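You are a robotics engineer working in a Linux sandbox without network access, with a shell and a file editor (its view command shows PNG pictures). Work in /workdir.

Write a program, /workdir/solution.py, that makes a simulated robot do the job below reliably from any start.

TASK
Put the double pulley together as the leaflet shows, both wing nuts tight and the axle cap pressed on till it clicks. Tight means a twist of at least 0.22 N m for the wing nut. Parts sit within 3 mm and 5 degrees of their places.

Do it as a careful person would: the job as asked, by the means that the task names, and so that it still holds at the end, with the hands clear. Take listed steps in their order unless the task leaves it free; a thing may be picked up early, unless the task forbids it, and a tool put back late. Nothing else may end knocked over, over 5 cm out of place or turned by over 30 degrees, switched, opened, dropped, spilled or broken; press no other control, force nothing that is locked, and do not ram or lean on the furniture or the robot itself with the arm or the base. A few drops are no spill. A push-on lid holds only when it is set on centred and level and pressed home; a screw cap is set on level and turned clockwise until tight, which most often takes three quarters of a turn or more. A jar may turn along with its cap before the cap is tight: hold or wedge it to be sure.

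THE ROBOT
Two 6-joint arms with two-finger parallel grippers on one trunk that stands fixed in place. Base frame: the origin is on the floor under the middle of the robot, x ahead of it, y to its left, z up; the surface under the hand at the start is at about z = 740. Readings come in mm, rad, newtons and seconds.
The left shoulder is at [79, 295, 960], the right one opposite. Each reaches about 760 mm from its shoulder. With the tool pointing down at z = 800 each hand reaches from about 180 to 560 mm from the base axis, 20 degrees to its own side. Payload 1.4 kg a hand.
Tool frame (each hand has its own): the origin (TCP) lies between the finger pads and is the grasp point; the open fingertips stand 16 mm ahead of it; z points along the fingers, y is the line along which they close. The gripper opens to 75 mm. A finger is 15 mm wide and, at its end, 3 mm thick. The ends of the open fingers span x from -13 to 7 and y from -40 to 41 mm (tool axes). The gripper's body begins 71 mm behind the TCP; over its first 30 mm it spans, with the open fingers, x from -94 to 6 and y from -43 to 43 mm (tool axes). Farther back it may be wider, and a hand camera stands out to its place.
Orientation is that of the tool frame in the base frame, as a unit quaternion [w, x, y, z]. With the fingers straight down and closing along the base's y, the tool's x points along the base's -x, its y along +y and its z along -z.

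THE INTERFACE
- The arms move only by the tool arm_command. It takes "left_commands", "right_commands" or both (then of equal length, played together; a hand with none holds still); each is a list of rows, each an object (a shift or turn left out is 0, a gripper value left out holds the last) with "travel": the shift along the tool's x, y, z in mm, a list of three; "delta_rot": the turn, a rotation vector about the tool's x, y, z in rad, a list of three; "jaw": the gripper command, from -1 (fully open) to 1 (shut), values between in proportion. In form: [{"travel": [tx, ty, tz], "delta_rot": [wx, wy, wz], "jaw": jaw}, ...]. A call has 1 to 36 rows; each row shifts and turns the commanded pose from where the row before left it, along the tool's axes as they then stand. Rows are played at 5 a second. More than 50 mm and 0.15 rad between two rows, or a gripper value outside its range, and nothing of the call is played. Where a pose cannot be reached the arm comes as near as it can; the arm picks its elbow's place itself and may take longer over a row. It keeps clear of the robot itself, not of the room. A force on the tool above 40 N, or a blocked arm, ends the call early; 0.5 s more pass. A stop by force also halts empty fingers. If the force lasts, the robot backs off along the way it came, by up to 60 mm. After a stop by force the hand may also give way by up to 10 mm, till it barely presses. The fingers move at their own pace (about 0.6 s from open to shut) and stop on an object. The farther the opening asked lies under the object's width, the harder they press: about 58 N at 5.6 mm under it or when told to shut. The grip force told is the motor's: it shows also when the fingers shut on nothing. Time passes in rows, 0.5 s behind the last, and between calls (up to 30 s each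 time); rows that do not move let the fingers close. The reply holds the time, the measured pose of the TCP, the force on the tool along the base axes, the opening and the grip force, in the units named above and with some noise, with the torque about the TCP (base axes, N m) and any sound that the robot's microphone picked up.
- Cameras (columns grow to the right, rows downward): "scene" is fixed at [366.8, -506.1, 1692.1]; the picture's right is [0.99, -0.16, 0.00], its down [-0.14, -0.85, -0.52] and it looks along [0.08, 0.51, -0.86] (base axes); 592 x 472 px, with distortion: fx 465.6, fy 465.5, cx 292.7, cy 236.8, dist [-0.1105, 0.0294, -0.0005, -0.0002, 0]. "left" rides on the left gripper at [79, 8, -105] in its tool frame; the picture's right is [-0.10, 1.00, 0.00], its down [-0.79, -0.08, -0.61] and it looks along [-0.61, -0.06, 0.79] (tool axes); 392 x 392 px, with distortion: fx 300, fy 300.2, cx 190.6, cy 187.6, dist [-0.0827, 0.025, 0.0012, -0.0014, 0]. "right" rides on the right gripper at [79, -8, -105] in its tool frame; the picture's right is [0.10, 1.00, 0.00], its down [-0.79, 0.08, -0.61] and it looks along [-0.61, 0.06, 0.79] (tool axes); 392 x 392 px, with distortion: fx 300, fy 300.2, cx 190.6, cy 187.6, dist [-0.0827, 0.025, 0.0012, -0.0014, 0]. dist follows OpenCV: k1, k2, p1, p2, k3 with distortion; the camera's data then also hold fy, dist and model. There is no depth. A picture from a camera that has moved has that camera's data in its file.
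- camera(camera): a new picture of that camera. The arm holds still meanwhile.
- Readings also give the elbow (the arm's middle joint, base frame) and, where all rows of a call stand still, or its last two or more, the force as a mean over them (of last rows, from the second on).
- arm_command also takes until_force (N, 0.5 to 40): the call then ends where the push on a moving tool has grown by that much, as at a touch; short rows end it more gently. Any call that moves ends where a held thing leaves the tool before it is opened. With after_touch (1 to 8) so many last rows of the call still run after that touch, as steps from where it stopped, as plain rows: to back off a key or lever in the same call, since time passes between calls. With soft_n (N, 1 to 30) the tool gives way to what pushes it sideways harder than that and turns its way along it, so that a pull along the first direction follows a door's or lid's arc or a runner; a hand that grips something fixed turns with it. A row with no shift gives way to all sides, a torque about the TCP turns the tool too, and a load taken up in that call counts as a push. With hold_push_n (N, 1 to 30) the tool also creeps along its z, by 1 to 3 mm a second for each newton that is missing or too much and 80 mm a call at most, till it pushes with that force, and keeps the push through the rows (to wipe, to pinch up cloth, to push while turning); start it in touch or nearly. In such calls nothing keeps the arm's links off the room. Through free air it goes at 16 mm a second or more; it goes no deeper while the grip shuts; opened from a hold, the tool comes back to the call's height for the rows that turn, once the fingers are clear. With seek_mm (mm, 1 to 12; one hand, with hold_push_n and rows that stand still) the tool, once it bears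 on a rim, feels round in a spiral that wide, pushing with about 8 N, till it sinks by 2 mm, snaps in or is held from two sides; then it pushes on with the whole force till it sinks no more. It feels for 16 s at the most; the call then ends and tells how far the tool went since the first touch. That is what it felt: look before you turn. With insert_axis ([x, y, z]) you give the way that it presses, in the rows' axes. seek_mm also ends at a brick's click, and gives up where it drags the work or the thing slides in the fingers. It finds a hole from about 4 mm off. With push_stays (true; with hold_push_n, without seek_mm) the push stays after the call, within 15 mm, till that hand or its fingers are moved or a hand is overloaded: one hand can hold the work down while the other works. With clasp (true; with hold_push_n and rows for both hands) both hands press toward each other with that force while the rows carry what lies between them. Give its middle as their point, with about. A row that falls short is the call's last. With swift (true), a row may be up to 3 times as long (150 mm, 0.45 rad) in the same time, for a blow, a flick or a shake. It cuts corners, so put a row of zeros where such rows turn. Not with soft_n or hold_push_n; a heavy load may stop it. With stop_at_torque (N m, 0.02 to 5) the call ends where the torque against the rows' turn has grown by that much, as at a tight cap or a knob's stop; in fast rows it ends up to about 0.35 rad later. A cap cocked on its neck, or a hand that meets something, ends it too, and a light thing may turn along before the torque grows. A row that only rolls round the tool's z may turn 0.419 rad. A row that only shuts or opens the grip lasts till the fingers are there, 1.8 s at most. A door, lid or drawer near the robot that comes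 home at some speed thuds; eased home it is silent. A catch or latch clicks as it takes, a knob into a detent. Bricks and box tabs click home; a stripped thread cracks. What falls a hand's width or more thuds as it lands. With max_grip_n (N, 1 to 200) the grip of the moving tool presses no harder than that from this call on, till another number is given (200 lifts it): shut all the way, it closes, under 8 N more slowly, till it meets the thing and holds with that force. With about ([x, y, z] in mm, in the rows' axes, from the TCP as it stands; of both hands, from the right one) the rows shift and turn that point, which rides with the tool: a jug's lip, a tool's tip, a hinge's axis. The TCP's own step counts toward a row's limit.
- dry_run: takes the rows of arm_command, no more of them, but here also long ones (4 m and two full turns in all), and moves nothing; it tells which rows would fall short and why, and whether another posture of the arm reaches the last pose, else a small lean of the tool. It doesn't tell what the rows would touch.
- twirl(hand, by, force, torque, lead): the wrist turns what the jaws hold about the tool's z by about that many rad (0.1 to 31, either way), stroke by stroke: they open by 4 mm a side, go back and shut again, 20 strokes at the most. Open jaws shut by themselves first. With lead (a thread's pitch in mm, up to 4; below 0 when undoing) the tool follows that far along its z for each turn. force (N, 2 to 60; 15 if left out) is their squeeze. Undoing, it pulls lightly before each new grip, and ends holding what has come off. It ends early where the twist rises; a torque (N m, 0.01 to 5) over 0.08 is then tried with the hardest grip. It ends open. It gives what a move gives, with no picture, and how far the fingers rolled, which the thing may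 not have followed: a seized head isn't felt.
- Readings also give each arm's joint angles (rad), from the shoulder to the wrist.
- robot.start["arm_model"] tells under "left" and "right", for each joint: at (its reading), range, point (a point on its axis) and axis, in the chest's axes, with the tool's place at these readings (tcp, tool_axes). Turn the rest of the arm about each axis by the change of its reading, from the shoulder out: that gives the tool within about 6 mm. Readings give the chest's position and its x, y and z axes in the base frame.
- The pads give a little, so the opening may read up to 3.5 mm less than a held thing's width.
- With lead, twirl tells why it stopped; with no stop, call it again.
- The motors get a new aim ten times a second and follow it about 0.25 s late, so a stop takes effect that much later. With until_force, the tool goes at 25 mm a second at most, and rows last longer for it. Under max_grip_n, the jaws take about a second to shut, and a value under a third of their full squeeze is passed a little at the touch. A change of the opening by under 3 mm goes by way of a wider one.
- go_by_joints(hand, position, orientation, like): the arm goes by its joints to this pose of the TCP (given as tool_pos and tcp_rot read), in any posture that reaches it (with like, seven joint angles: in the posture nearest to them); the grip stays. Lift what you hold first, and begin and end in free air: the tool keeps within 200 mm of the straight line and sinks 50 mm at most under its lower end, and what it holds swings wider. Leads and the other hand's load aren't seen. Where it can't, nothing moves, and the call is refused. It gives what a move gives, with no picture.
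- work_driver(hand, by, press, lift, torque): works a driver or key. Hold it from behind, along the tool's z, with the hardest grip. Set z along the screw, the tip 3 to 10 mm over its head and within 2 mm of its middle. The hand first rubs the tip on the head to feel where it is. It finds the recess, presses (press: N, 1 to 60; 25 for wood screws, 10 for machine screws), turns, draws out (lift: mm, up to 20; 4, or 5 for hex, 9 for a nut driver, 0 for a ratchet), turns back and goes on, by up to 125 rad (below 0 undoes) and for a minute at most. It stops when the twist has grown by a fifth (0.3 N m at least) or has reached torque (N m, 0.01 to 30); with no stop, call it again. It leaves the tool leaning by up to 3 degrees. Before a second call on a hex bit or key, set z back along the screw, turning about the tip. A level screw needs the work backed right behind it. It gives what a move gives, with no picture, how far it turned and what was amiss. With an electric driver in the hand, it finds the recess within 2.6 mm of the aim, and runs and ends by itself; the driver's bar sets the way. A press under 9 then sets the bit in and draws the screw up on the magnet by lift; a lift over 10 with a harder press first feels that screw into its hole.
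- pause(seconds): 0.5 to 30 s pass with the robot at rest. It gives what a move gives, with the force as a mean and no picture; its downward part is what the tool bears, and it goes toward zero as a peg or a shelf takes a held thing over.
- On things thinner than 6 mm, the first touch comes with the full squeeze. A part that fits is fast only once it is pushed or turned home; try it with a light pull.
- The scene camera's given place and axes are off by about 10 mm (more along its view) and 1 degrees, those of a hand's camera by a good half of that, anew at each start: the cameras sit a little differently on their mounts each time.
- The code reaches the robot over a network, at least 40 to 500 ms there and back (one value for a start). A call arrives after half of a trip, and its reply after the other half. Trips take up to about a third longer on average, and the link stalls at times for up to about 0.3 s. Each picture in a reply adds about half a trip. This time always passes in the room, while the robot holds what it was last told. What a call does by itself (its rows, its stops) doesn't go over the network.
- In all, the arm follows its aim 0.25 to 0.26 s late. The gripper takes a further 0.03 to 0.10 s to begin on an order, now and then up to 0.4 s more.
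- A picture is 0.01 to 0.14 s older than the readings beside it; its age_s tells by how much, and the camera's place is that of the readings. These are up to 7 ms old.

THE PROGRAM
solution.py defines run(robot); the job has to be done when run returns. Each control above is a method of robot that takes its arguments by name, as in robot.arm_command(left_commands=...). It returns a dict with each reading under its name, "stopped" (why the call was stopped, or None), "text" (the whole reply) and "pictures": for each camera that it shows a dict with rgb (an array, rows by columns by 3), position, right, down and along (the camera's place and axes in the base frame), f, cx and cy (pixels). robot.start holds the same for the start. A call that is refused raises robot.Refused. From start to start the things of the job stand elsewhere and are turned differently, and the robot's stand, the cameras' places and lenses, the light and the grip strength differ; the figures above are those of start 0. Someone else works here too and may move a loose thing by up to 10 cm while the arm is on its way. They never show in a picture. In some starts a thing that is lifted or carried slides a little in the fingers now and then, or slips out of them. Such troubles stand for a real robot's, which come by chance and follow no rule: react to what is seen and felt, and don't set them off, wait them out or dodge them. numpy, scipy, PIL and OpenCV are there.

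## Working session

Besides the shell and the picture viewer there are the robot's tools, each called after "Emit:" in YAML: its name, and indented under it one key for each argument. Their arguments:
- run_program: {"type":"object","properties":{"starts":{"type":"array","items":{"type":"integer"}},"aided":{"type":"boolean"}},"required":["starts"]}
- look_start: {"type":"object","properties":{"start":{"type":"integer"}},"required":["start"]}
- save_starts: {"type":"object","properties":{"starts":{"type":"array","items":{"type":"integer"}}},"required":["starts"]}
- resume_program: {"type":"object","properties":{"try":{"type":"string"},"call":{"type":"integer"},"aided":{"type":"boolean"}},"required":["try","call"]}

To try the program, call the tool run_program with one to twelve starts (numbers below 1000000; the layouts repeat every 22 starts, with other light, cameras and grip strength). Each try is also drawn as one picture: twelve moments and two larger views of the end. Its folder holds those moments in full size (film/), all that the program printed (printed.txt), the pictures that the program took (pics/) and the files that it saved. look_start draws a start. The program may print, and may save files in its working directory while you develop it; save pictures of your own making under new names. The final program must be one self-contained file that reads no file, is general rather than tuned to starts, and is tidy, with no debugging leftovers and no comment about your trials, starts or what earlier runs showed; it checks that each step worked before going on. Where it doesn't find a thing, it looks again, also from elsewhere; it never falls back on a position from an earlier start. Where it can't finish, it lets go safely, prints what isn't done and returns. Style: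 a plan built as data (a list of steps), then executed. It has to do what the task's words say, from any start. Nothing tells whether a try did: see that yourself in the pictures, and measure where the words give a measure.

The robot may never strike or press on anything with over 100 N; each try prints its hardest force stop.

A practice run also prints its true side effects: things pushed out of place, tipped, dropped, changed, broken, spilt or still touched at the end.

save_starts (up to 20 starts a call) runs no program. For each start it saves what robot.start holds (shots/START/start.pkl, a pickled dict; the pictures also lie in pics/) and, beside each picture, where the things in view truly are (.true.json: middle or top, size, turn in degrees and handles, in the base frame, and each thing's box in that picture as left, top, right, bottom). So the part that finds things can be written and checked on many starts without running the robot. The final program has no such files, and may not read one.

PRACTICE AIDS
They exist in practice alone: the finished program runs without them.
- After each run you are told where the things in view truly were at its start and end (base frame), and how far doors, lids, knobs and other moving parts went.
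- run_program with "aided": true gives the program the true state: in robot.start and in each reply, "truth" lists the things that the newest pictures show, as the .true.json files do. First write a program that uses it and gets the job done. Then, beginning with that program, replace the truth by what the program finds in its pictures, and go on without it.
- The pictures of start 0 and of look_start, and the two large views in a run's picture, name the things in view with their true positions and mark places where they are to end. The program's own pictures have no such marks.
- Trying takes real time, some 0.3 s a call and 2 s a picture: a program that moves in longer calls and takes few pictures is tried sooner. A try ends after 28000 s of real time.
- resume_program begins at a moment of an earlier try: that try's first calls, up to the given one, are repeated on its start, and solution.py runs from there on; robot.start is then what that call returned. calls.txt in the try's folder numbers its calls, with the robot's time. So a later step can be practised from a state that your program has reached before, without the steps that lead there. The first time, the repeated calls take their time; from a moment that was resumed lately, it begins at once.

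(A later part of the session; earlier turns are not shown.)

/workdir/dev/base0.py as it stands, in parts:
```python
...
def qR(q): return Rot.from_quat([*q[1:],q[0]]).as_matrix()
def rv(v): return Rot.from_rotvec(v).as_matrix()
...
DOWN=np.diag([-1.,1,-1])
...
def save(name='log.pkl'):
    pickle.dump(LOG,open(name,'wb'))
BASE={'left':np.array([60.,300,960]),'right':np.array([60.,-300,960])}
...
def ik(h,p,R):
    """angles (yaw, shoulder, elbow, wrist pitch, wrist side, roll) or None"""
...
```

Emit:
run_program:
  starts: [1,8,16]
  aided: true

```text
start 1: the program ran to its end; ended at 325 s after 291 calls; force stops 0; side effects: none; picture: runs/005_start1/film.png
truly, at the start (base frame, mm): pulley frame middle [430.0, 90.0, 766.0], turned -16.0 degrees; pulley wheel middle [360.0, -68.0, 746.0], turned 76.0 degrees; cheek plate middle [566.0, 342.0, 760.0], turned -69.0 degrees; eye plate middle [467.0, 305.0, 760.0], turned -69.0 degrees; brass spacer middle [426.0, -8.0, 747.0], turned -149.0 degrees; brass spacer middle [526.0, -82.0, 747.0], turned 0.0 degrees; pulley wheel middle [468.0, -173.0, 750.0], turned 87.0 degrees; brass spacer middle [420.0, -83.0, 747.0], turned 114.0 degrees; brass spacer middle [404.0, -260.0, 751.0], turned -174.0 degrees; wing nut middle [632.0, -40.0, 750.0], turned -44.0 degrees; wing nut middle [507.0, -399.0, 750.0], turned 8.0 degrees; axle cap middle [570.0, -182.0, 751.0], turned -141.0 degrees; plate tray middle [520.0, 320.0, 749.0], turned -69.0 degrees; wheel tray middle [518.0, -247.0, 747.0], turned -90.0 degrees
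truly, at the end (base frame, mm): pulley frame middle [430.0, 90.0, 766.0], turned -16.0 degrees; pulley wheel middle [360.0, -68.0, 746.0], turned 76.0 degrees; cheek plate middle [566.0, 342.0, 760.0], turned -69.0 degrees; eye plate middle [467.0, 305.0, 760.0], turned -69.0 degrees; brass spacer middle [426.0, -8.0, 747.0], turned -149.0 degrees; brass spacer middle [526.0, -82.0, 747.0], turned 0.0 degrees; pulley wheel middle [468.0, -173.0, 750.0], turned 87.0 degrees; brass spacer middle [420.0, -83.0, 747.0], turned 114.0 degrees; brass spacer middle [404.0, -260.0, 751.0], turned -174.0 degrees; wing nut middle [632.0, -40.0, 750.0], turned -44.0 degrees; wing nut middle [507.0, -399.0, 750.0], turned 8.0 degrees; axle cap middle [570.0, -182.0, 751.0], turned -141.0 degrees; plate tray middle [520.0, 320.0, 749.0], turned -69.0 degrees; wheel tray middle [518.0, -247.0, 747.0], turned -90.0 degrees
t to [304.41 110.4  859.41] err [-2.81 -0.9  -0.51] deg [ 0.21  0.25 -0.07] F [2.2, -2.1, 0.0] stop None t 260.4 []
left to [369.63 259.06 878.47] err [-2.33  0.24 -2.17] deg [-0.48  0.46 -0.17] F [-0.7, -0.1, -0.8] stop None t 264.0 []
left to [394.22 163.06 872.42] err [ 0.78 -1.06  0.58] deg [-0.63 -0.37  0.59] F [0.9, -1.2, -0.2] stop None t 266.2 []
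left to [318.65 135.15 878.14] err [ 0.75  0.95 -0.64] deg [-0.11  0.05  0.54] F [0.0, -1.4, -0.2] stop None t 270.8 []
left to [419.68 130.3  891.81] err [ 0.12 -3.2   1.79] deg [-0.85 -0.2  -0.09] F [-3.8, 1.8, -0.3] stop None t 273.0 []
left to [449.93 275.14 841.76] err [-1.03 -1.24 -2.36] deg [ 0.09  0.32 -0.14] F [0.9, 0.4, 0.8] stop None t 275.4 []
left to [541.88 354.89 894.34] err [-2.08 -1.19  1.16] deg [-0.66 -0.45 -0.28] F [-2.4, -0.3, -1.7] stop None t 279.4 []
left to [440.97 302.67 875.17] err [ 0.13  2.33 -3.07] deg [-0.15  0.28  0.52] F [-1.3, -0.6, -0.2] stop None t 284.0 []
left to [306.42 357.8  897.94] err [-1.42 -1.3  -0.24] deg [-0.81  0.19  0.16] F [2.2, 0.7, 0.6] stop None t 286.4 []
left to [364.1  232.4  862.05] err [-3.    1.2   0.75] deg [-0.1   0.15  0.31] F [-0.3, 0.7, 0.1] stop None t 288.8 []
left to [513.53 178.19 841.57] err [ 1.37 -0.29  3.03] deg [-1.11 -0.94 -0.22] F [-4.6, 0.7, -0.2] stop None t 292.4 []
left to [431.94 168.43 848.58] err [-3.24  0.17  3.32] deg [-0.27  0.75  0.34] F [1.8, -0.8, -0.6] stop None t 294.6 []
left to [387.45 171.83 913.72] err [-0.85  0.27 -0.02] deg [-0.01  0.7   0.3 ] F [0.6, -0.4, 0.8] stop None t 297.8 []
left to [383.12 338.43 912.33] err [-0.12 -0.53 -0.53] deg [-0.5  -0.18 -0.58] F [-0.1, -0.2, 0.7] stop None t 302.9 []
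left to [387.59  48.85 833.16] err [-3.19 -2.65  1.74] deg [-0.97  0.16 -0.18] F [-2.1, 1.2, 0.0] stop None t 306.1 []
left to [461.93 109.53 880.62] err [-3.03  0.87 -0.42] deg [-0.58 -0.36 -0.43] F [-3.2, 1.1, -0.7] stop None t 308.9 []
left to [401.14 -58.28 849.11] err [-3.14  0.58  4.59] deg [-0.68  0.24  0.09] F [0.5, -0.5, 0.0] stop None t 312.1 []
left to [335.88  71.35 884.84] err [-0.18  1.15  1.26] deg [-0.44 -0.14 -0.17] F [0.2, -1.1, 0.7] stop None t 314.7 []
left to [341.29 215.76 877.69] err [-1.99  0.84  1.51] deg [-0.05  0.25 -0.16] F [0.3, -1.0, -0.4] stop None t 318.1 []
left to [442.26 111.01 840.53] err [-1.36 -0.61  1.87] deg [-0.53 -0.37 -0.4 ] F [-3.6, 1.6, 0.6] stop None t 320.5 []
left to [250. 450. 950.] err [-2.2  0.3 -3. ] deg [-0.34  0.34 -0.46] F [1.3, -0.2, -0.4] stop None t 324.7 []

start 8: the program ran to its end; ended at 426 s after 291 calls; force stops 0; side effects: none; picture: runs/005_start8/film.png
truly, at the start (base frame, mm): pulley frame middle [417.0, 67.0, 766.0], turned 76.0 degrees; pulley wheel middle [344.0, -112.0, 746.0], turned 167.0 degrees; cheek plate middle [548.0, 334.0, 760.0], turned -76.0 degrees; eye plate middle [446.0, 309.0, 760.0], turned -76.0 degrees; brass spacer middle [502.0, 3.0, 747.0], turned 69.0 degrees; brass spacer middle [510.0, -81.0, 747.0], turned -130.0 degrees; pulley wheel middle [617.0, -347.0, 750.0], turned 134.0 degrees; brass spacer middle [328.0, 20.0, 747.0], turned 29.0 degrees; brass spacer middle [512.0, -242.0, 751.0], turned -40.0 degrees; wing nut middle [518.0, 61.0, 750.0], turned 168.0 degrees; wing nut middle [332.0, -240.0, 750.0], turned -115.0 degrees; axle cap middle [429.0, -327.0, 751.0], turned -128.0 degrees; wheel tray middle [537.0, -285.0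, 747.0], turned -82.0 degrees; plate tray middle [501.0, 318.0, 749.0], turned -76.0 degrees
truly, at the end (base frame, mm): pulley frame middle [417.0, 67.0, 766.0], turned 76.0 degrees; pulley wheel middle [344.0, -112.0, 746.0], turned 167.0 degrees; cheek plate middle [548.0, 334.0, 760.0], turned -76.0 degrees; eye plate middle [446.0, 309.0, 760.0], turned -76.0 degrees; brass spacer middle [502.0, 3.0, 747.0], turned 69.0 degrees; brass spacer middle [510.0, -81.0, 747.0], turned -130.0 degrees; pulley wheel middle [617.0, -347.0, 750.0], turned 134.0 degrees; brass spacer middle [328.0, 20.0, 747.0], turned 29.0 degrees; wing nut middle [518.0, 61.0, 750.0], turned 168.0 degrees; wing nut middle [332.0, -240.0, 750.0], turned -115.0 degrees; plate tray middle [501.0, 318.0, 749.0], turned -76.0 degrees; wheel tray middle [537.0, -285.0, 747.0], turned -82.0 degrees
36.8 []
left to [304.41 110.4  859.41] err [-0.11 -1.4   2.49] deg [ 0.35 -0.08  0.16] F [1.4, -1.8, 0.3] stop None t 340.4 []
left to [369.63 259.06 878.47] err [-1.03 -1.06 -3.07] deg [-0.42  0.23 -0.36] F [1.7, -0.8, 0.0] stop None t 345.0 []
left to [394.22 163.06 872.42] err [-0.72  0.74  0.38] deg [-0.39 -0.08  0.48] F [-1.7, 1.5, -0.5] stop None t 348.1 []
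left to [318.65 135.15 878.14] err [ 1.75 -0.15 -0.14] deg [-0.03 -0.36  0.39] F [1.4, -0.7, -0.2] stop None t 353.8 []
left to [419.68 130.3  891.81] err [-1.78  1.   -1.21] deg [-0.69 -0.17  0.07] F [-3.1, 2.4, -0.5] stop None t 356.9 []
left to [449.93 275.14 841.76] err [-2.63  1.56 -3.56] deg [-0.06  0.64  0.07] F [0.3, 0.6, 0.2] stop None t 360.3 []
left to [541.88 354.89 894.34] err [-0.58 -1.99  1.26] deg [-0.38 -0.19 -0.38] F [-3.5, -0.6, 0.1] stop None t 365.4 []
left to [440.97 302.67 875.17] err [ 0.93  3.13 -1.97] deg [0.01 0.32 0.52] F [1.2, -0.1, 0.5] stop None t 371.1 []
left to [306.42 357.8  897.94] err [0.18 1.5  1.36] deg [-0.77  0.03  0.16] F [1.5, -0.5, -0.1] stop None t 374.6 []
left to [364.1  232.4  862.05] err [-3.6   2.1  -0.15] deg [-0.04  0.28  0.62] F [-1.6, 0.2, -0.3] stop None t 378.0 []
left to [513.53 178.19 841.57] err [ 0.47 -0.59 -0.07] deg [-0.88 -0.85 -0.11] F [-4.0, 1.0, -0.7] stop None t 382.4 []
left to [431.94 168.43 848.58] err [-3.14  1.67 -4.78] deg [-0.52  1.06  0.63] F [0.9, 0.0, 0.0] stop None t 385.8 []
left to [387.45 171.83 913.72] err [ 0.15  1.87 -0.92] deg [0.18 0.54 0.26] F [1.2, -0.4, -0.3] stop None t 390.0 []
left to [383.12 338.43 912.33] err [-0.22 -0.23  0.17] deg [-0.8  -0.25 -0.04] F [1.2, 0.7, 0.3] stop None t 396.0 []
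left to [387.59  48.85 833.16] err [-1.19  1.85 -0.66] deg [-0.94  0.05  0.04] F [-1.8, 1.6, -0.9] stop None t 400.3 []
left to [461.93 109.53 880.62] err [-0.03 -0.03  1.28] deg [-0.58 -0.36 -0.59] F [-2.3, 1.3, -0.6] stop None t 404.1 []
left to [401.14 -58.28 849.11] err [-2.14  2.58  3.69] deg [-0.62  0.5   0.22] F [-0.9, 3.3, -1.6] stop None t 408.4 []
left to [335.88  71.35 884.84] err [-0.78 -3.65 -0.44] deg [-0.22 -0.07 -0.53] F [2.4, -0.1, 1.0] stop None t 412.0 []
left to [341.29 215.76 877.69] err [-3.09  0.54 -0.19] deg [-0.22  0.53  0.09] F [0.7, 0.1, -0.8] stop None t 416.6 []
left to [442.26 111.01 840.53] err [-1.96  0.59  3.27] deg [-0.74 -0.21 -0.17] F [-3.6, 1.6, -0.6] stop None t 420.1 []
left to [250. 450. 950.] err [-0.2  0.4 -4.2] deg [-0.34  0.34 -0.34] F [-0.2, -0.9, -0.3] stop None t 425.4 []

start 16: the program ran to its end; ended at 347 s after 291 calls; force stops 0; side effects: none; picture: runs/005_start16/film.png
truly, at the start (base frame, mm): pulley frame middle [356.0, 24.0, 766.0], turned -130.0 degrees; pulley wheel middle [651.0, 105.0, 746.0], turned -160.0 degrees; cheek plate middle [558.0, 336.0, 760.0], turned -73.0 degrees; eye plate middle [457.0, 307.0, 760.0], turned -73.0 degrees; brass spacer middle [573.0, 77.0, 747.0], turned -84.0 degrees; brass spacer middle [460.0, -52.0, 747.0], turned -34.0 degrees; pulley wheel middle [425.0, -294.0, 750.0], turned 26.0 degrees; brass spacer middle [501.0, -203.0, 751.0], turned -53.0 degrees; brass spacer middle [523.0, -403.0, 747.0], turned -10.0 degrees; wing nut middle [467.0, 109.0, 750.0], turned -114.0 degrees; wing nut middle [576.0, 1.0, 750.0], turned 29.0 degrees; axle cap middle [526.0, -338.0, 751.0], turned 30.0 degrees; plate tray middle [512.0, 318.0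, 749.0], turned -73.0 degrees; wheel tray middle [518.0, -247.0, 747.0], turned -90.0 degrees
truly, at the end (base frame, mm): pulley frame middle [356.0, 24.0, 766.0], turned -130.0 degrees; pulley wheel middle [651.0, 105.0, 746.0], turned -160.0 degrees; eye plate middle [457.0, 307.0, 760.0], turned -73.0 degrees; brass spacer middle [573.0, 77.0, 747.0], turned -84.0 degrees; brass spacer middle [460.0, -52.0, 747.0], turned -34.0 degrees; pulley wheel middle [425.0, -294.0, 750.0], turned 26.0 degrees; brass spacer middle [523.0, -403.0, 747.0], turned -10.0 degrees; wing nut middle [467.0, 109.0, 750.0], turned -114.0 degrees; wing nut middle [576.0, 1.0, 750.0], turned 29.0 degrees; axle cap middle [526.0, -338.0, 751.0], turned 30.0 degrees; plate tray middle [512.0, 318.0, 749.0], turned -73.0 degrees; wheel tray middle [518.0, -247.0, 747.0], turned -90.0 degrees
e t 275.3 []
left to [304.41 110.4  859.41] err [ 0.29 -0.5   0.09] deg [ 0.25 -0.21  0.04] F [1.7, -1.9, 0.2] stop None t 278.1 []
left to [369.63 259.06 878.47] err [-1.73 -0.46 -3.07] deg [-0.35  0.14 -0.37] F [-1.4, -0.1, -1.0] stop None t 281.9 []
left to [394.22 163.06 872.42] err [-0.22  0.54  0.28] deg [-0.61 -0.32  0.18] F [-2.2, 0.9, -0.5] stop None t 284.2 []
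left to [318.65 135.15 878.14] err [ 0.65  1.25 -1.24] deg [-0.08 -0.47  0.54] F [0.2, 1.0, 0.0] stop None t 289.0 []
left to [419.68 130.3  891.81] err [-2.48 -1.2   1.99] deg [-0.5  -0.3   0.21] F [-2.5, 1.5, -1.0] stop None t 291.2 []
left to [449.93 275.14 841.76] err [-1.83  2.66 -2.86] deg [0.03 0.37 0.47] F [0.1, 0.4, 0.1] stop None t 293.8 []
left to [541.88 354.89 894.34] err [-0.28 -0.79  1.06] deg [-0.41 -0.71 -0.39] F [-2.9, -0.3, -0.8] stop None t 298.0 []
left to [440.97 302.67 875.17] err [-0.17  2.73 -2.17] deg [0.06 0.13 0.23] F [1.4, 0.0, -0.5] stop None t 302.8 []
left to [306.42 357.8  897.94] err [-0.12  0.7  -1.24] deg [-0.41 -0.03  0.01] F [1.2, -0.4, 0.1] stop None t 305.5 []
left to [364.1  232.4  862.05] err [-1.9   2.4   1.05] deg [0.06 0.17 0.32] F [-3.0, -0.1, -1.0] stop None t 308.1 []
left to [513.53 178.19 841.57] err [-0.33 -1.49  0.83] deg [-0.6  -0.3  -0.22] F [-3.4, 1.6, -0.6] stop None t 311.7 []
left to [431.94 168.43 848.58] err [-0.24  0.07 -2.68] deg [-0.33  0.88  0.6 ] F [2.3, -0.8, 0.1] stop None t 314.1 []
left to [387.45 171.83 913.72] err [-0.45  1.07 -0.02] deg [0.11 0.28 0.25] F [-0.3, -0.3, -0.5] stop None t 317.5 []
left to [383.12 338.43 912.33] err [-0.02  0.27  0.67] deg [-0.37 -0.48 -0.21] F [-0.1, -0.5, -0.3] stop None t 322.7 []
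left to [387.59  48.85 833.16] err [-2.99  1.75  3.14] deg [-0.61  0.12 -0.07] F [-2.6, 1.2, -0.2] stop None t 326.1 []
left to [461.93 109.53 880.62] err [ 0.37 -1.33  3.28] deg [-0.62 -0.52 -0.59] F [1.4, 0.0, 0.4] stop None t 329.2 []
left to [401.14 -58.28 849.11] err [-1.84  1.78  4.39] deg [-0.72 -0.01  0.31] F [1.3, -0.3, 0.7] stop None t 332.6 []
left to [335.88  71.35 884.84] err [1.22 0.05 1.46] deg [-0.25  0.04 -0.17] F [0.1, -0.3, 0.7] stop None t 335.5 []
left to [341.29 215.76 877.69] err [-1.69  0.54  1.31] deg [-0.25  0.42  0.2 ] F [-0.2, -0.5, 0.2] stop None t 339.1 []
left to [442.26 111.01 840.53] err [-0.36  0.69  3.27] deg [-0.91 -0.53  0.05] F [-1.1, 0.8, 0.3] stop None t 341.8 []
left to [250. 450. 950.] err [-2.2  0.8 -2. ] deg [-0.46  0.23 -0.11] F [0.6, 0.0, -0.8] stop None t 346.3 []
```

```bash
cd /workdir; ls runs; ls -la --time-style=full-iso runs/*/log.pkl runs/*/solution.py
```

```text
003_start4
004_start0
005_start1
005_start16
005_start8
-rw-r--r-- 1 agent agent  8023823 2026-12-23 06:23:32.574931388 +0000 runs/004_start0/log.pkl
-rw-r--r-- 1 agent agent     3727 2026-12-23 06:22:10.060903109 +0000 runs/004_start0/solution.py
-rw-r--r-- 1 agent agent 48887168 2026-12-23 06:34:57.674900621 +0000 runs/005_start1/log.pkl
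-rw-r--r-- 1 agent agent     4247 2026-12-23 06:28:58.360886060 +0000 runs/005_start1/solution.py
-rw-r--r-- 1 agent agent 48882979 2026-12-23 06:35:17.350899737 +0000 runs/005_start16/log.pkl
-rw-r--r-- 1 agent agent     4247 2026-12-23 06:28:59.085124531 +0000 runs/005_start16/solution.py
-rw-r--r-- 1 agent agent 48887543 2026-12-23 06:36:08.862897424 +0000 runs/005_start8/log.pkl
-rw-r--r-- 1 agent agent     4247 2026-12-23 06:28:58.955391999 +0000 runs/005_start8/solution.py
```

```bash
cd /workdir; cat > dev/mont.py <<'EOF'
import numpy as np, cv2
from PIL import Image
def montage(ims,name,cols=5,scale=1.0,labels=None):
    out=[]
    for i,im in enumerate(ims):
        im=np.ascontiguousarray(im)
        if im.ndim==2: im=np.dstack([im]*3)
        im=np.clip(im,0,255).astype(np.uint8)
        if scale!=1: im=cv2.resize(im,None,fx=scale,fy=scale,interpolation=cv2.INTER_CUBIC if scale>1 else cv2.INTER_AREA)
        else: im=im.copy()
        if labels is not None: cv2.putText(im,str(labels[i]),(3,14),0,0.45,(0,255,255),1)
        out.append(im)
    h=max(o.shape[0] for o in out); w=max(o.shape[1] for o in out)
    rows=-(-len(out)//cols); M=np.zeros((rows*h,cols*w,3),np.uint8)
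    for i,o in enumerate(out): M[i//cols*h:i//cols*h+o.shape[0],i%cols*w:i%cols*w+o.shape[1]]=o
    Image.fromarray(M).save(name)
EOF
python3 -c "
import sys; sys.path.insert(0,'dev')
from mont import *; import pickle
ims=[]
for s in (1,8,16):
    L=pickle.load(open(f'runs/005_start{s}/log.pkl','rb'))
    P=[r['pictures'][k['camera']]['rgb'] for n,k,r in L if n=='camera']
    ims+=[P[i] for i in (5,9,14,60,70)]
montage(ims,'tmp/a.png',5)
"
```

```text
(no output)
```

View /workdir/tmp/a.png

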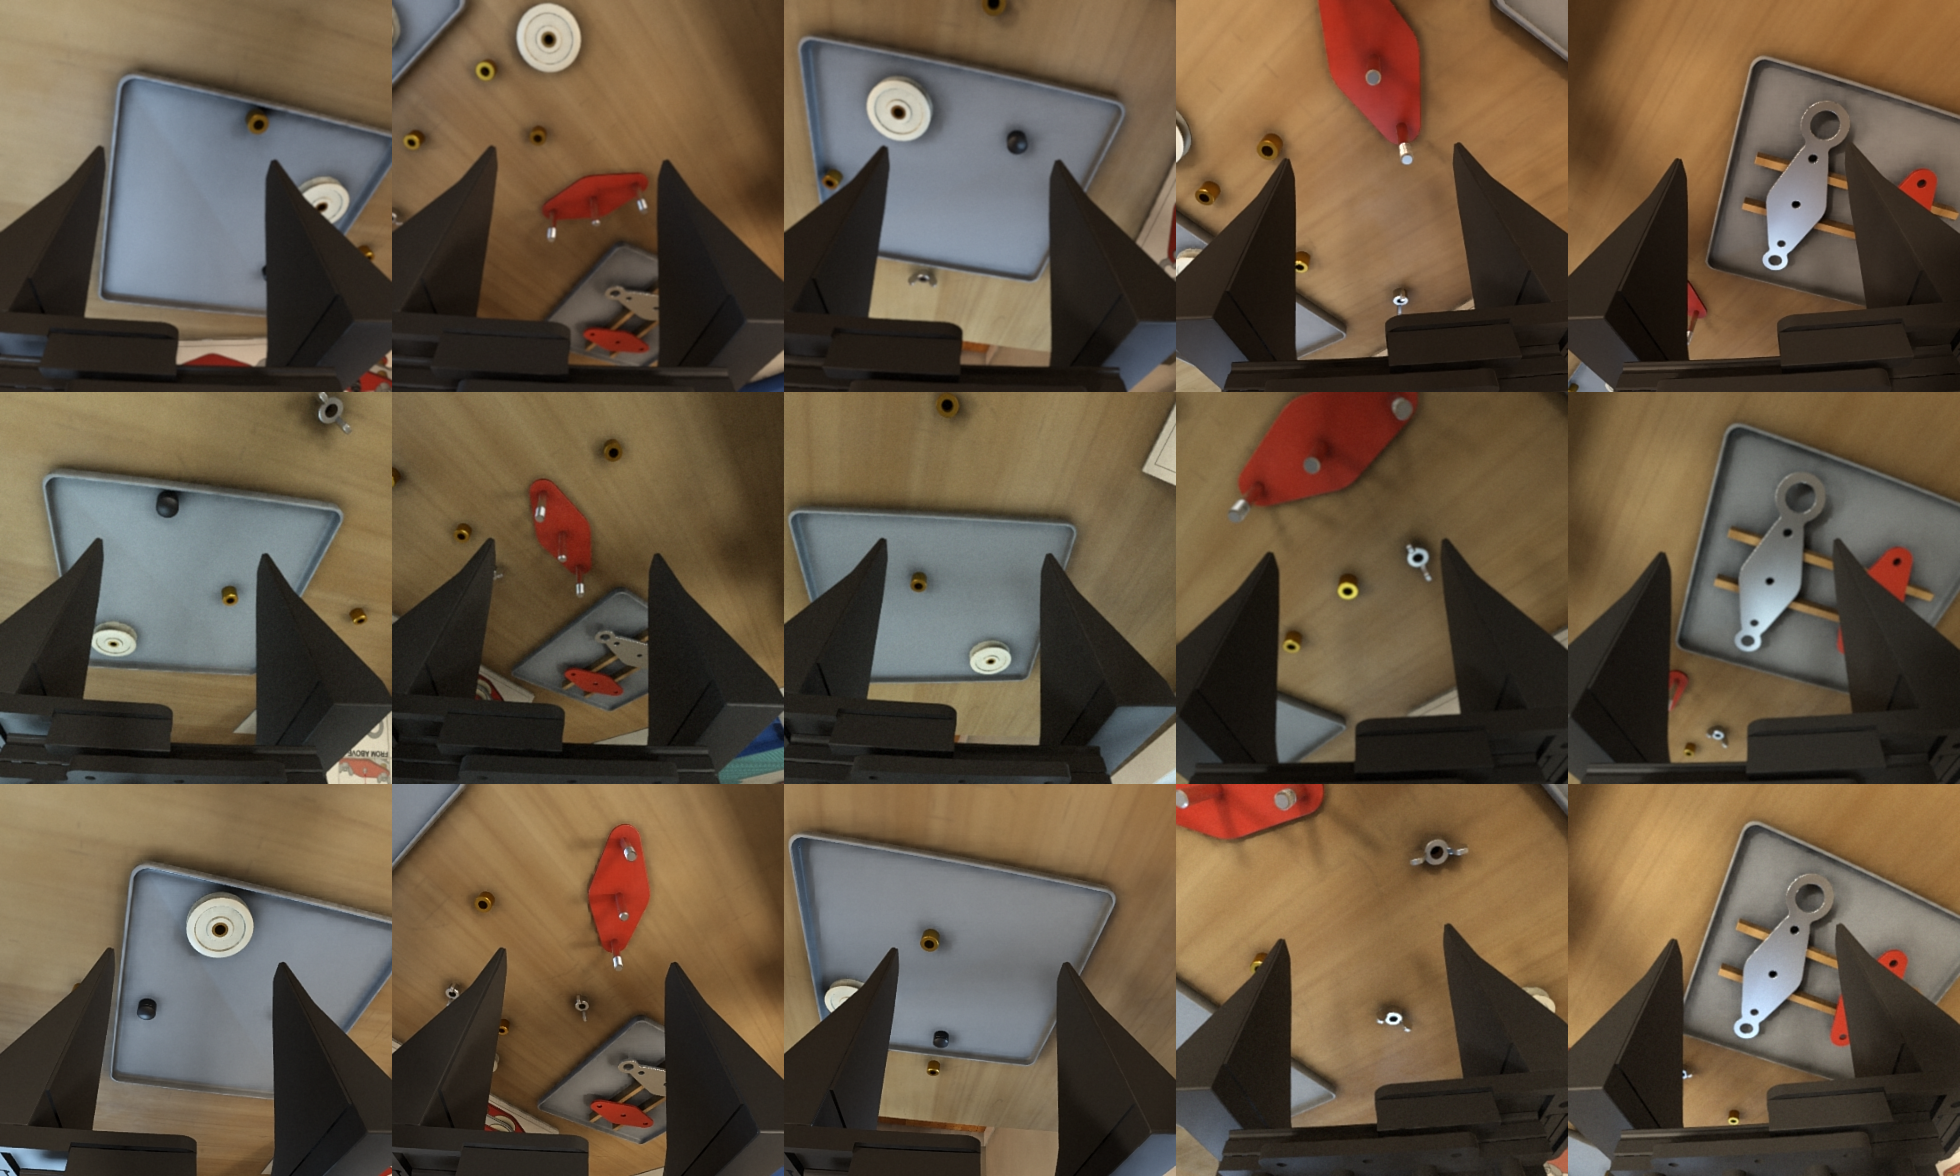

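```bash
cd /workdir; cat > dev/vis0.py <<'EOF'
import sys; sys.path.insert(0,'/workdir/dev')
from base0 import *
from mont import montage
from scipy import ndimage as ndi
from scipy.optimize import least_squares
K=np.array([[300,0,190.6],[0,300.2,187.6],[0,0,1]]); D=np.array([-0.0827,0.025,0.0012,-0.0014,0])
def campose(c):
    R=np.array([c['right'],c['down'],c['along']]).T
    U,_,V=np.linalg.svd(R); return np.array(c['position']),U@V
def proj(X,p,R):
    Y=(np.asarray(X,float)-p)@R
    z=np.maximum(Y[...,2],1e-3); x=np.clip(Y[...,0]/z,-2,2); y=np.clip(Y[...,1]/z,-2,2); r=x*x+y*y
    k=1+D[0]*r+D[1]*r*r
    return np.stack([300*(x*k+2*D[2]*x*y+D[3]*(r+2*x*x))+190.6,300.2*(y*k+D[2]*(r+2*y*y)+2*D[3]*x*y)+187.6],-1)
def rays(uv,R):
    uv=np.asarray(uv,float); n=cv2.undistortPoints(uv.reshape(-1,1,2),K,D).reshape(-1,2)
    return (np.c_[n,np.ones(len(n))]@R.T).reshape(uv.shape[:-1]+(3,))
def onplane(uv,p,R,z):
    d=rays(uv,R); return p+d*((z-p[2])/d[...,2])[...,None]
def samp(im,uv):
    uv=np.asarray(uv,np.float32); s=uv.shape[:-1]
    u=uv.reshape(-1,uv.shape[-2],2) if uv.ndim>2 else uv.reshape(1,-1,2)
    return cv2.remap(im,u[...,0],u[...,1],cv2.INTER_CUBIC,borderMode=cv2.BORDER_REPLICATE).reshape(s+im.shape[2:])
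def views(run):
    L=pickle.load(open(f'/workdir/runs/{run}/log.pkl','rb')); out=[]; last=L[0][2]; prev=last
    for n,k,r in L:
        if n=='camera':
            h=k['camera']
            if h!='scene':
                c=r['pictures'][h]; p,R=campose(c)
                out.append(dict(h=h,rgb=c['rgb'],p=p,R=R,q=np.array(last[h+'_joint angles']),w=last[h+'_width'],tp=np.array(last[h+'_tool_pos']),tR=qR(last[h+'_tcp_rot']),truth=r.get('truth'),reply=last))
        elif 'left_tool_pos' in r: last=r
    return L[0][2],out
def bore_refine(v,X,r0=4.3):
    g=v['rgb'].astype(np.float32).max(2)
    a=np.linspace(0,2*np.pi,32,endpoint=False); u=np.c_[np.cos(a),np.sin(a),0*a]
    rr=np.arange(1.5,6.6,0.1); X=np.array(X,float)
    for it in range(4):
        S=samp(g,proj(X+u[:,None]*rr[None,:,None],v['p'],v['R']))
        lo=S[:,:8].mean(); hi=S[:,38:48].mean(1)
        th=(lo+hi)/2; idx=np.argmax(S>th[:,None],1); idx=np.clip(idx,1,None)
        i=np.arange(32); r=rr[idx-1]+0.1*np.clip((th-S[i,idx-1])/(S[i,idx]-S[i,idx-1]+1e-6),0,1)
        A=np.c_[u[:,:2],np.ones(32)]; s=np.linalg.lstsq(A,r,rcond=None)[0]; X[:2]+=s[:2]
    return X,s[2],np.std(r-A@s),lo,hi.min()
def bores(v,z=756):
    xs=np.arange(200,760,1.); ys=np.arange(-560,560,1.)
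    G=np.stack([*np.meshgrid(xs,ys),np.full((len(ys),len(xs)),z)],-1)
    uv=proj(G,v['p'],v['R']); d=(G-v['p'])
    ok=(uv.min(-1)>2)&(uv.max(-1)<389)&(d@v['R'][:,2]>50)&(np.linalg.norm(d,axis=-1)<380)&(-d[...,2]/np.linalg.norm(d,axis=-1)>0.5)
    g=np.log(samp(v['rgb'].astype(np.float32).max(2),uv).clip(0)+8)
    gi=cv2.GaussianBlur(g,(0,0),1.2); go=cv2.GaussianBlur(g,(0,0),0.7)
    ring=np.min([np.roll(go,(int(round(6*np.sin(a))),int(round(6*np.cos(a)))),(0,1)) for a in np.arange(12)*np.pi/6],0)
    sc=(ring-gi)*ndi.binary_erosion(ok,iterations=7)
    pk=np.argwhere((sc==ndi.maximum_filter(sc,9))&(sc>0.45))
    out=[]
    for i,j in pk:
        X,r,e,lo,hi=bore_refine(v,G[i,j])
        out.append((X,r,e,sc[i,j]))
    return out
EOF
cat > dev/c1.py <<'EOF'
from vis0 import *
def marks(truth):
    M=[]
    for t in truth:
        c=np.array(t['centre']); top=t['foot_top_z'][1]
        if t['name'] in('brass spacer','pulley wheel'): M.append([*c[:2],top])
        if t['name']=='wing nut': M.append([*c[:2],t['foot_top_z'][0]+12])
        if t['name']=='cheek plate':
            u=np.array([np.cos(np.radians(t['yaw'])),np.sin(np.radians(t['yaw']))])
            for s in(-50,0,50): M.append([*(c[:2]+s*u),top])
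        if t['name']=='eye plate':
            u=np.array([np.cos(np.radians(t['yaw'])),np.sin(np.radians(t['yaw']))])
            for s in(-50,0,50): M.append([*(c[:2]+(s+5.5)*u),top])
    return np.array(M)
if __name__=='__main__':
  for run in sys.argv[1:]:
    s,V=views(run); M=marks(s['truth']); obs=[]
    for n,v in enumerate(V):
        for X,r,e,sc in bores(v):
            d=np.linalg.norm(M[:,:2]-X[:2],axis=1); k=d.argmin()
            if d[k]<24 and e<0.3: obs.append((n,k,proj(X,v['p'],v['R']),r,e,X-M[k]))
    pickle.dump((M,obs,[{k:v[k] for k in v if k not in('rgb',)} for v in V],s['arm_model']),open(f'tmp/obs_{run}.pkl','wb'))
    for h in('right','left'):
        E=np.array([o[5] for o in obs if V[o[0]]['h']==h]); print(run,h,len(E),E.mean(0),E.std(0),np.abs(E).max(0))
    for k in range(len(M)): print(M[k],np.round(np.median([o[3] for o in obs if o[1]==k] or [0]),2),len([o for o in obs if o[1]==k]))
EOF
cd dev; cd ..; time PYTHONPATH=dev python3 dev/c1.py 005_start1 005_start8 005_start16
```

```text
Traceback (most recent call last):
  File "/workdir/dev/c1.py", line 1, in <module>
    from vis0 import *
  File "/workdir/dev/vis0.py", line 2, in <module>
    from base0 import *
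  File "/workdir/dev/base0.py", line 2, in <module>
    import numpy as np, cv2
ModuleNotFoundError: No module named 'cv2'

real	0m0.136s
user	0m0.208s
sys	0m0.012s
```

```bash
cd /workdir; echo $PYTHONPATH; time python3 dev/c1.py 005_start1 005_start8 005_start16
```

```text
005_start1 right 112 [8.85 3.94 0.87] [4.09 7.76 2.09] [22.67 18.65  4.  ]
005_start1 left 68 [10.96 -5.91 -3.71] [6.31 8.35 3.69] [22.28 23.18  6.  ]
[360. -68. 753.] 4.23 22
[548.08 388.68 762.  ] 4.22 5
[566. 342. 762.] 4.18 4
[583.92 295.32 762.  ] 4.27 3
[451.05 346.54 762.  ] 4.45 9
[468.97 299.87 762.  ] 4.31 12
[486.89 253.19 762.  ] 4.4 16
[426.  -8. 754.] 4.11 21
[526. -82. 754.] 3.87 13
[ 468. -173.  757.] 4.25 25
[420. -83. 754.] 3.87 19
[ 404. -260.  758.] 3.98 22
[632. -40. 752.] 3.95 1
[ 507. -399.  752.] 3.97 8
005_start8 right 51 [ -4.32 -11.28   1.  ] [7.74 7.38 2.33] [19.2  23.74  4.  ]
005_start8 left 110 [ 4.84 -7.36 -2.29] [7.33 6.98 4.34] [21.58 22.35  6.  ]
[ 344. -112.  753.] 4.15 7
[535.9  382.51 762.  ] 3.82 4
[548. 334. 762.] 3.91 9
[560.1  285.49 762.  ] 3.94 9
[435.23 352.18 762.  ] 3.94 13
[447.33 303.66 762.  ] 3.96 14
[459.43 255.15 762.  ] 4.11 14
[502.   3. 754.] 3.82 20
[510. -81. 754.] 3.81 13
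[ 617. -347.  757.] 3.64 2
[328.  20. 754.] 3.99 15
[ 512. -242.  758.] 3.82 17
[518.  61. 752.] 3.82 17
[ 332. -240.  752.] 3.8 7
005_start16 right 74 [5.68 5.86 0.3 ] [6.31 9.08 2.02] [18.25 22.76  4.  ]
005_start16 left 118 [-2.95 -8.17 -1.64] [8.91 6.37 4.57] [21.74 23.58  6.  ]
[651. 105. 753.] 4.09 3
[543.38 383.82 762.  ] 3.89 4
[558. 336. 762.] 3.98 9
[572.62 288.18 762.  ] 3.94 9
[443.99 349.56 762.  ] 4.02 10
[458.61 301.74 762.  ] 4.01 14
[473.23 253.93 762.  ] 4.12 15
[573.  77. 754.] 3.93 15
[460. -52. 754.] 4.16 27
[ 425. -294.  757.] 4.43 24
[ 501. -203.  758.] 4.42 17
[ 523. -403.  754.] 4.4 10
[467. 109. 752.] 3.95 22
[576.   1. 752.] 3.73 13
real	1m9.619s
user	1m6.016s
sys	0m6.126s
```

```bash
cd /workdir; cat > dev/c2.py <<'EOF'
from vis0 import *
np.set_printoptions(precision=2,suppress=True,linewidth=220)
AX=np.array([[0,0,1],[0,1,0],[0,1,0],[0,1,0],[1,0,0],[0,0,-1.]])
def chain(h,q):
    """joint points and axes, from my angle convention"""
    pts=[BASE[h]]; R=rv([0,0,q[0]]); ax=[np.array([0,0,1.])]; y=R[:,1]
    p=BASE[h]+R@[20,0,0]; pts.append(p); ax.append(y)
    p=p+R@rv([0,q[1],0])@[0,0,264]; pts.append(p); ax.append(y)
    p=p+R@rv([0,q[1]+q[2],0])@[-60,0,245]; pts.append(p); ax.append(y)
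    R=R@rv([0,q[1]+q[2]+q[3]-np.pi,0]); p=p+R@[0,0,-74]; pts.append(p); ax.append(R[:,0])
    R=R@rv([q[4],0,0])@DOWN; pts.append(p); ax.append(R[:,2]); R=R@rv([0,0,q[5]])
    return np.array(pts),np.array(ax),p+R@[44,0,166.3],R
MR={'left':np.array([[-0.0974,0.9952,0],[-0.7867,-0.077,-0.6125],[-0.6096,-0.0597,0.7905]]).T,'right':np.array([[0.0974,0.9952,0],[-0.7867,0.077,-0.6125],[-0.6096,0.0597,0.7905]]).T}
for h in MR: U,_,W=np.linalg.svd(MR[h]); MR[h]=U@W
MP={'left':np.array([79.2,7.75,-104.7]),'right':np.array([79.2,-7.75,-104.7])}
def grav(pts,ax,tcp,R):
    com=[(pts[1]+pts[2])/2,(pts[2]+pts[3])/2,pts[4],pts[4]+R[:,2]*60]; m=[1.2,1.0,0.5,0.9]; first=[1,2,3,5]
    return np.array([sum(ax[j]@np.cross(c-pts[j],[0,0,-9.81*mm])/1000 for c,mm,f in zip(com,m,first) if f>=j) for j in range(6)])
def prep(v):
    h=v['h']; tR=v['R']@MR[h].T; tp=v['p']-tR@MP[h]
    v['myq']=ik(h,tp,tR); v['pts'],v['ax'],tcp,R=chain(h,v['myq']); v['g']=grav(v['pts'],v['ax'],tcp,R)
    assert np.linalg.norm(tcp-tp)<0.01 and np.abs(R-tR).max()<1e-4
def truecam(v,x,mode):
    dq=np.radians(x[:6]); 
    if 'g' in mode: dq=dq+np.radians(x[12:18])*v['g']
    if 's' in mode: dq=dq+np.radians(x[18:24])*np.sign(v['g'])*(np.abs(v['g'])>1e-6)
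    if 'e' in mode: dq=dq+np.radians(x[30:36])*np.sin(v['myq'])+np.radians(x[36:42])*np.cos(v['myq'])
    if 'd' in mode: dq=dq+np.radians(x[42:48])*v['dir']
    p=v['p']+v['R']@x[6:9]; R=v['R']@rv(np.radians(x[9:12]))
    Rs=Rot.from_rotvec(v['ax']*dq[:,None]).as_matrix()
    for j in range(5,-1,-1):
        p=v['pts'][j]+Rs[j]@(p-v['pts'][j]); R=Rs[j]@R
    if 'b' in mode:
        Rb=rv(np.radians(x[27:30])); p=BASE[v['h']]+Rb@(p-BASE[v['h']])+x[24:27]; R=Rb@R
    return p,R
SIG=np.r_[[3]*6,[6]*3,[1]*3,[1]*6,[1]*6,[5]*3,[1]*3,[1]*12,[0.5]*6]
if __name__=='__main__':
  for run in sys.argv[2:]:
    M,obs,V,am=pickle.load(open(f'tmp/obs_{run}.pkl','rb'))
    for v in V: prep(v)
    for a,b in zip(V,V[1:]): b['dir']=np.sign(b['myq']-a['myq'])
    V[0]['dir']=np.zeros(6)
    for mode in sys.argv[1].split(','):
      for h in('right','left'):
        O=[o for o in obs if V[o[0]]['h']==h]; ids=sorted({o[0] for o in O}); uv=np.array([o[2] for o in O]); vi=np.array([o[0] for o in O]); ki=np.array([o[1] for o in O])
        def res(x):
            P=M+x[48:].reshape(-1,3); r=np.zeros((len(O),2))
            for n in ids:
                s=vi==n; r[s]=proj(P[ki[s]],*truecam(V[n],x,mode))-uv[s]
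            return np.r_[r.ravel(),x[:48]/SIG*0.5,x[48:]/0.7*0.5]
        s=least_squares(res,np.zeros(48+M.size),loss='soft_l1',f_scale=1.5,max_nfev=25)
        e=np.linalg.norm(s.fun[:2*len(O)].reshape(-1,2),axis=1); x=s.x
        print(run,h,mode,'px med %.2f p90 %.2f'%(np.median(e),np.percentile(e,90)),'dq',x[:6],'mount',x[6:12],*(['g',x[12:18]] if 'g' in mode else []),*(['s',x[18:24]] if 's' in mode else []),*(['b',x[24:30]] if 'b' in mode else []),*(['e',x[30:42]] if 'e' in mode else []),*(['d',x[42:48]] if 'd' in mode else []))
EOF
time python3 dev/c2.py 0,g,gb,gd,ge 005_start1 005_start16
```

```text
005_start1 right 0 px med 0.97 p90 1.93 dq [-1.24  0.14  0.39  2.52  1.62 -0.41] mount [0.76 2.39 2.5  0.29 0.27 0.08]
005_start1 left 0 px med 1.26 p90 2.59 dq [ 1.6  -0.27  1.11  1.49 -1.68 -1.38] mount [-4.23  1.29 -1.47 -0.21  0.46  0.48]
005_start1 right g px med 0.89 p90 1.61 dq [-1.47  1.84 -0.14  3.15  1.72 -0.54] mount [ 0.9  -1.13  3.9  -0.02  0.25  0.05] g [-0.   -0.13 -0.18  0.62 -0.07  0.  ]
005_start1 left g px med 1.01 p90 2.13 dq [ 1.33  3.97 -1.16  2.43 -1.51 -1.5 ] mount [-3.17  2.01 -4.75 -0.36  0.27  0.23] g [ 0.   -0.28  0.02 -0.14 -1.81 -0.  ]
005_start1 right gb px med 0.66 p90 1.58 dq [-0.33  3.45 -1.09  3.93  1.59 -0.39] mount [ 1.19  0.4   7.84  0.25  0.18 -0.02] g [ 0.   -0.05 -0.08  0.97  2.15  0.  ] b [ 9.99 -1.86  0.28 -0.09 -1.89 -0.04]
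005_start1 left gb px med 0.69 p90 1.61 dq [ 0.27  5.36 -0.98  4.01 -1.59 -1.51] mount [-2.27  3.52  1.88 -0.12  0.15  0.09] g [ 0.   -0.11 -0.14  0.85  1.42  0.  ] b [10.66  7.68 -1.81 -0.27 -2.69  0.03]
005_start1 right gd px med 0.71 p90 1.29 dq [-1.42  1.56 -0.42  3.4   1.73 -0.59] mount [ 0.78 -2.18  5.59 -0.04  0.27  0.06] g [ 0.   -0.11 -0.16  0.87  0.24  0.  ] d [-0.1  -0.03 -0.   -0.02 -0.03  0.05]
005_start1 left gd px med 0.74 p90 1.92 dq [ 1.26  3.27 -1.02  2.77 -1.39 -1.7 ] mount [-3.61  1.92 -2.71 -0.14  0.39  0.33] g [ 0.   -0.23 -0.04  0.22 -1.77 -0.  ] d [-0.14  0.08  0.13  0.04 -0.04 -0.07]
005_start1 right ge px med 0.72 p90 1.58 dq [-0.59  3.34 -4.93  4.93  1.12 -0.33] mount [ 1.38  1.1   6.5   0.2   0.14 -0.06] g [ 0.    0.06 -0.02  0.38 -0.03  0.  ] e [-2.03 -1.26  0.41  0.06 -0.46 -0.02 -0.08  0.26 -0.53  0.58  0.57  0.02]
005_start1 left ge px med 0.83 p90 1.72 dq [ 0.92  6.08 -4.51  2.07 -0.12 -1.51] mount [-1.83  7.82 -5.31 -0.23  0.05 -0.03] g [ 0.   -0.17  0.31 -0.33 -0.22 -0.  ] e [-2.05 -0.56 -0.17  1.39  1.12  0.14  0.05 -0.17 -0.53  0.5  -1.35  0.11]
005_start16 right 0 px med 0.81 p90 1.77 dq [-0.49 -0.2   1.14 -0.3  -0.05  0.42] mount [-2.21 -3.47  1.47  0.8   0.07  0.28]
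005_start16 left 0 px med 0.93 p90 1.58 dq [ 1.   -0.47  1.37 -0.43 -0.85 -3.78] mount [-1.1   4.36 -4.59 -0.51  0.82  0.21]
005_start16 right g px med 0.80 p90 1.72 dq [-0.51  0.02  1.36  0.06 -0.04  0.41] mount [-2.06 -4.81  2.77  0.77  0.03  0.25] g [ 0.   -0.02 -0.15  0.38  0.75  0.  ]
005_start16 left g px med 0.90 p90 1.55 dq [ 0.99  1.71  0.35 -0.15 -0.84 -3.79] mount [-1.14  6.56 -8.24 -0.6   0.84  0.23] g [-0.   -0.1  -0.   -0.31 -1.98 -0.  ]
005_start16 right gb px med 0.82 p90 1.48 dq [-0.06  0.04  1.21  0.6  -0.06  0.39] mount [-2.26 -4.04  4.57  0.86  0.07  0.28] g [-0.    0.06 -0.1   0.51  1.76  0.  ] b [ 6.74 -0.37 -1.73  0.15 -0.89 -0.01]
005_start16 left gb px med 0.76 p90 1.54 dq [ 0.51  1.09  0.66  1.   -0.81 -3.81] mount [-0.76  6.37 -4.56 -0.54  0.8   0.17] g [ 0.    0.01 -0.11  0.2  -0.04  0.  ] b [ 6.28  1.29 -5.55 -0.05 -1.18  0.06]
005_start16 right gd px med 0.57 p90 1.11 dq [-0.43 -0.23  0.56  0.32 -0.07  0.31] mount [-2.38 -6.21  4.87  0.68  0.09  0.3 ] g [ 0.   -0.01 -0.01  0.43  1.07 -0.  ] d [-0.12  0.01  0.03 -0.01 -0.    0.04]
005_start16 left gd px med 0.55 p90 1.03 dq [ 0.96  1.11  0.43  0.12 -0.78 -3.82] mount [-1.18  5.35 -5.29 -0.49  0.85  0.23] g [ 0.   -0.07 -0.04  0.09 -1.31 -0.  ] d [-0.09  0.01  0.02 -0.01 -0.06 -0.04]
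005_start16 right ge px med 0.80 p90 1.46 dq [ 0.84  1.41 -1.42  1.06 -2.7   0.42] mount [-1.7  -5.46  6.68  0.91 -0.05  0.15] g [ 0.    0.   -0.2   1.01 -0.25 -0.  ] e [-1.34 -0.09  0.56  0.63 -1.24  0.02 -0.86 -0.35 -0.36  0.51  2.64  0.1 ]
005_start16 left ge px med 0.75 p90 1.53 dq [ 0.82  2.37 -1.38 -0.79 -1.08 -3.78] mount [-0.83  7.7  -6.6  -0.49  0.79  0.17] g [-0.   -0.04  0.04  0.5   0.12 -0.  ] e [-0.99 -0.03  0.44  1.52  0.51 -0.02 -0.15 -0.41 -0.66 -0.24  0.31 -0.06]
real	1m35.160s
user	2m2.566s
sys	0m0.170s
```

```bash
cd /workdir; cat > dev/c3.py <<'EOF'
from c2 import *
np.set_printoptions(precision=3,suppress=True,linewidth=220)
for run in ('005_start1','005_start8','005_start16'):
    M,obs,V,am=pickle.load(open(f'tmp/obs_{run}.pkl','rb'))
    for h in('left','right'):
        W=[v for v in V if v['h']==h]
        for v in W: prep(v)
        sg=np.array([-1,1,1,1,-1,-1]) if h=='left' else np.array([1,1,1,1,-1,1])
        Q=np.array([(v['q'][[0,1,3,4,5,6]]-[0,0,0,0,np.pi/2,0])*sg for v in W])
        if h=='left': Q[:,4]*=-1
        d=np.array([v['myq'] for v in W])-Q
        print(run,h,'q cam - q read (mrad) mean',d.mean(0)*1e3,'sd',d.std(0)*1e3)
        d=np.array([chain(h,q)[2]-v['tp'] for q,v in zip(Q,W)]); print('   fk(q)-tp',d.mean(0),d.std(0))
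        d=np.array([chain(h,v['myq'])[2]-v['tp'] for q,v in zip(Q,W)]); print('   fk(qcam)-tp',d.mean(0),d.std(0))
        d=np.array([chain(h,q)[3].T@(v['p']-v['tp']) for q,v in zip(Q,W)]); print('   mount',d.mean(0),d.std(0))
        d=np.array([chain(h,q)[3].T@v['R'] for q,v in zip(Q,W)]); print('   mountR',np.round(d.mean(0).T.ravel(),4).tolist())
        print('   first four', [v['p'] for v in W[:4]],[v['tp'] for v in W[:4]])
EOF
python3 dev/c3.py
```

```text
005_start1 left q cam - q read (mrad) mean [-1.404 -0.282  1.407 -0.661  0.021 -0.471] sd [0.66  1.196 1.96  1.174 0.737 0.698]
   fk(q)-tp [ 0.061 -0.01   0.088] [0.218 0.245 0.247]
   fk(qcam)-tp [-0.324 -0.488 -0.138] [0.183 0.154 0.163]
   mount [  79.297    7.445 -104.618] [0.38  0.29  0.178]
   mountR [-0.0983, 0.9952, 0.0003, -0.787, -0.0776, -0.6121, -0.6091, -0.0604, 0.7908]
   first four [array([ 172.4,  455.7, 1053.6]), array([ 172.3,  455.8, 1053.7]), array([ 172.3,  455.8, 1053.7]), array([ 172.3,  455.8, 1053.7])] [array([252.4, 447.8, 948.9]), array([251.9, 448.2, 948.9]), array([251.9, 448.2, 948.9]), array([251.9, 448.2, 948.9])]
005_start1 right q cam - q read (mrad) mean [-2.114  1.346 -2.45   1.207 -0.022 -1.17 ] sd [0.688 1.683 2.09  1.146 0.708 0.819]
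   fk(q)-tp [ 0.04   0.001 -0.009] [0.212 0.263 0.253]
   fk(qcam)-tp [ 0.557 -0.784  0.113] [0.178 0.133 0.156]
   mount [  79.016   -8.264 -104.85 ] [0.621 0.452 0.193]
   mountR [0.0965, 0.9953, 0.0, -0.787, 0.0763, -0.6122, -0.6093, 0.0591, 0.7907]
   first four [array([ 171.1, -457. , 1055.6]), array([ 171.1, -456.9, 1056. ]), array([ 170.9, -457.2, 1055.4]), array([ 171.1, -457.1, 1055.3])] [array([ 249.2, -448.6,  950.2]), array([ 248.7, -448.1,  950.3]), array([ 248.9, -448.5,  950.2]), array([ 249. , -448.4,  950.1])]
005_start8 left q cam - q read (mrad) mean [ 1.18   0.573 -0.448 -0.666  0.352  0.969] sd [0.661 0.998 1.432 1.06  0.755 0.581]
   fk(q)-tp [ 0.012 -0.137 -0.022] [0.212 0.228 0.263]
   fk(qcam)-tp [ 0.449  0.314 -0.099] [0.167 0.206 0.169]
   mount [  79.065    7.988 -104.571] [0.322 0.308 0.189]
   mountR [-0.0972, 0.9953, -0.0001, -0.7866, -0.0768, -0.6126, -0.6097, -0.0595, 0.7904]
   first four [array([ 168.6,  458.5, 1054.2]), array([ 168.4,  458.5, 1053.6]), array([ 168.5,  458.5, 1053.6]), array([ 168.5,  458.5, 1053.6])] [array([246.7, 450.7, 949.2]), array([246.9, 450.8, 949.1]), array([246.8, 450.7, 948.9]), array([246.9, 450.7, 948.9])]
005_start8 right q cam - q read (mrad) mean [ 1.808 -0.681  0.274 -0.417 -0.341  1.545] sd [0.686 1.442 2.329 1.342 0.817 0.788]
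   fk(q)-tp [-0.005  0.034 -0.03 ] [0.253 0.247 0.256]
   fk(qcam)-tp [-0.133  0.705  0.111] [0.149 0.143 0.118]
   mount [  79.192   -7.27  -104.768] [0.501 0.356 0.166]
   mountR [0.0977, 0.9952, 0.0004, -0.7865, 0.0774, -0.6128, -0.6099, 0.0596, 0.7903]
   first four [array([ 167.8, -456. , 1056.6]), array([ 167.7, -456.2, 1056.7]), array([ 167.8, -456.2, 1056.6]), array([ 167.9, -456.3, 1056.5])] [array([ 247.1, -449.1,  951.7]), array([ 247.1, -449.2,  951.7]), array([ 247.1, -449.3,  951.6]), array([ 247.1, -449.3,  951.5])]
005_start16 left q cam - q read (mrad) mean [ 1.115 -0.859  2.205 -0.273 -1.795  0.458] sd [0.826 1.309 1.848 1.597 0.789 0.88 ]
   fk(q)-tp [-0.026 -0.054  0.037] [0.23  0.269 0.285]
   fk(qcam)-tp [-0.49   0.162 -0.098] [0.18  0.157 0.212]
   mount [  79.482    7.877 -104.701] [0.296 0.268 0.194]
   mountR [-0.0967, 0.9953, 0.0014, -0.7874, -0.0757, -0.6118, -0.6088, -0.0603, 0.791]
   first four [array([ 168. ,  457.7, 1053.1]), array([ 168.3,  457.6, 1053.1]), array([ 168.2,  457.7, 1053.1]), array([ 168.4,  457.5, 1053.1])] [array([248.1, 450.5, 948.6]), array([248.4, 450.3, 948.6]), array([248.2, 450.4, 948.6]), array([248.4, 450.2, 948.6])]
005_start16 right q cam - q read (mrad) mean [-0.035 -1.847  2.925  0.501 -1.244 -0.808] sd [0.819 1.191 2.278 1.553 0.935 1.029]
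   fk(q)-tp [-0.043  0.028 -0.007] [0.252 0.244 0.3  ]
   fk(qcam)-tp [-0.788 -0.426  0.022] [0.156 0.162 0.151]
   mount [  79.635   -7.833 -104.896] [0.337 0.471 0.242]
   mountR [0.0982, 0.9952, 0.0006, -0.7875, 0.0781, -0.6113, -0.6084, 0.0595, 0.7914]
   first four [array([ 169.8, -456.5, 1055. ]), array([ 170.2, -456.7, 1054.7]), array([ 170.3, -456.6, 1054.8]), array([ 170.3, -456.5, 1054.8])] [array([ 249.1, -448.6,  949.9]), array([ 249.7, -448.8,  949.6]), array([ 249.8, -448.5,  949.6]), array([ 249.8, -448.5,  949.6])]
```

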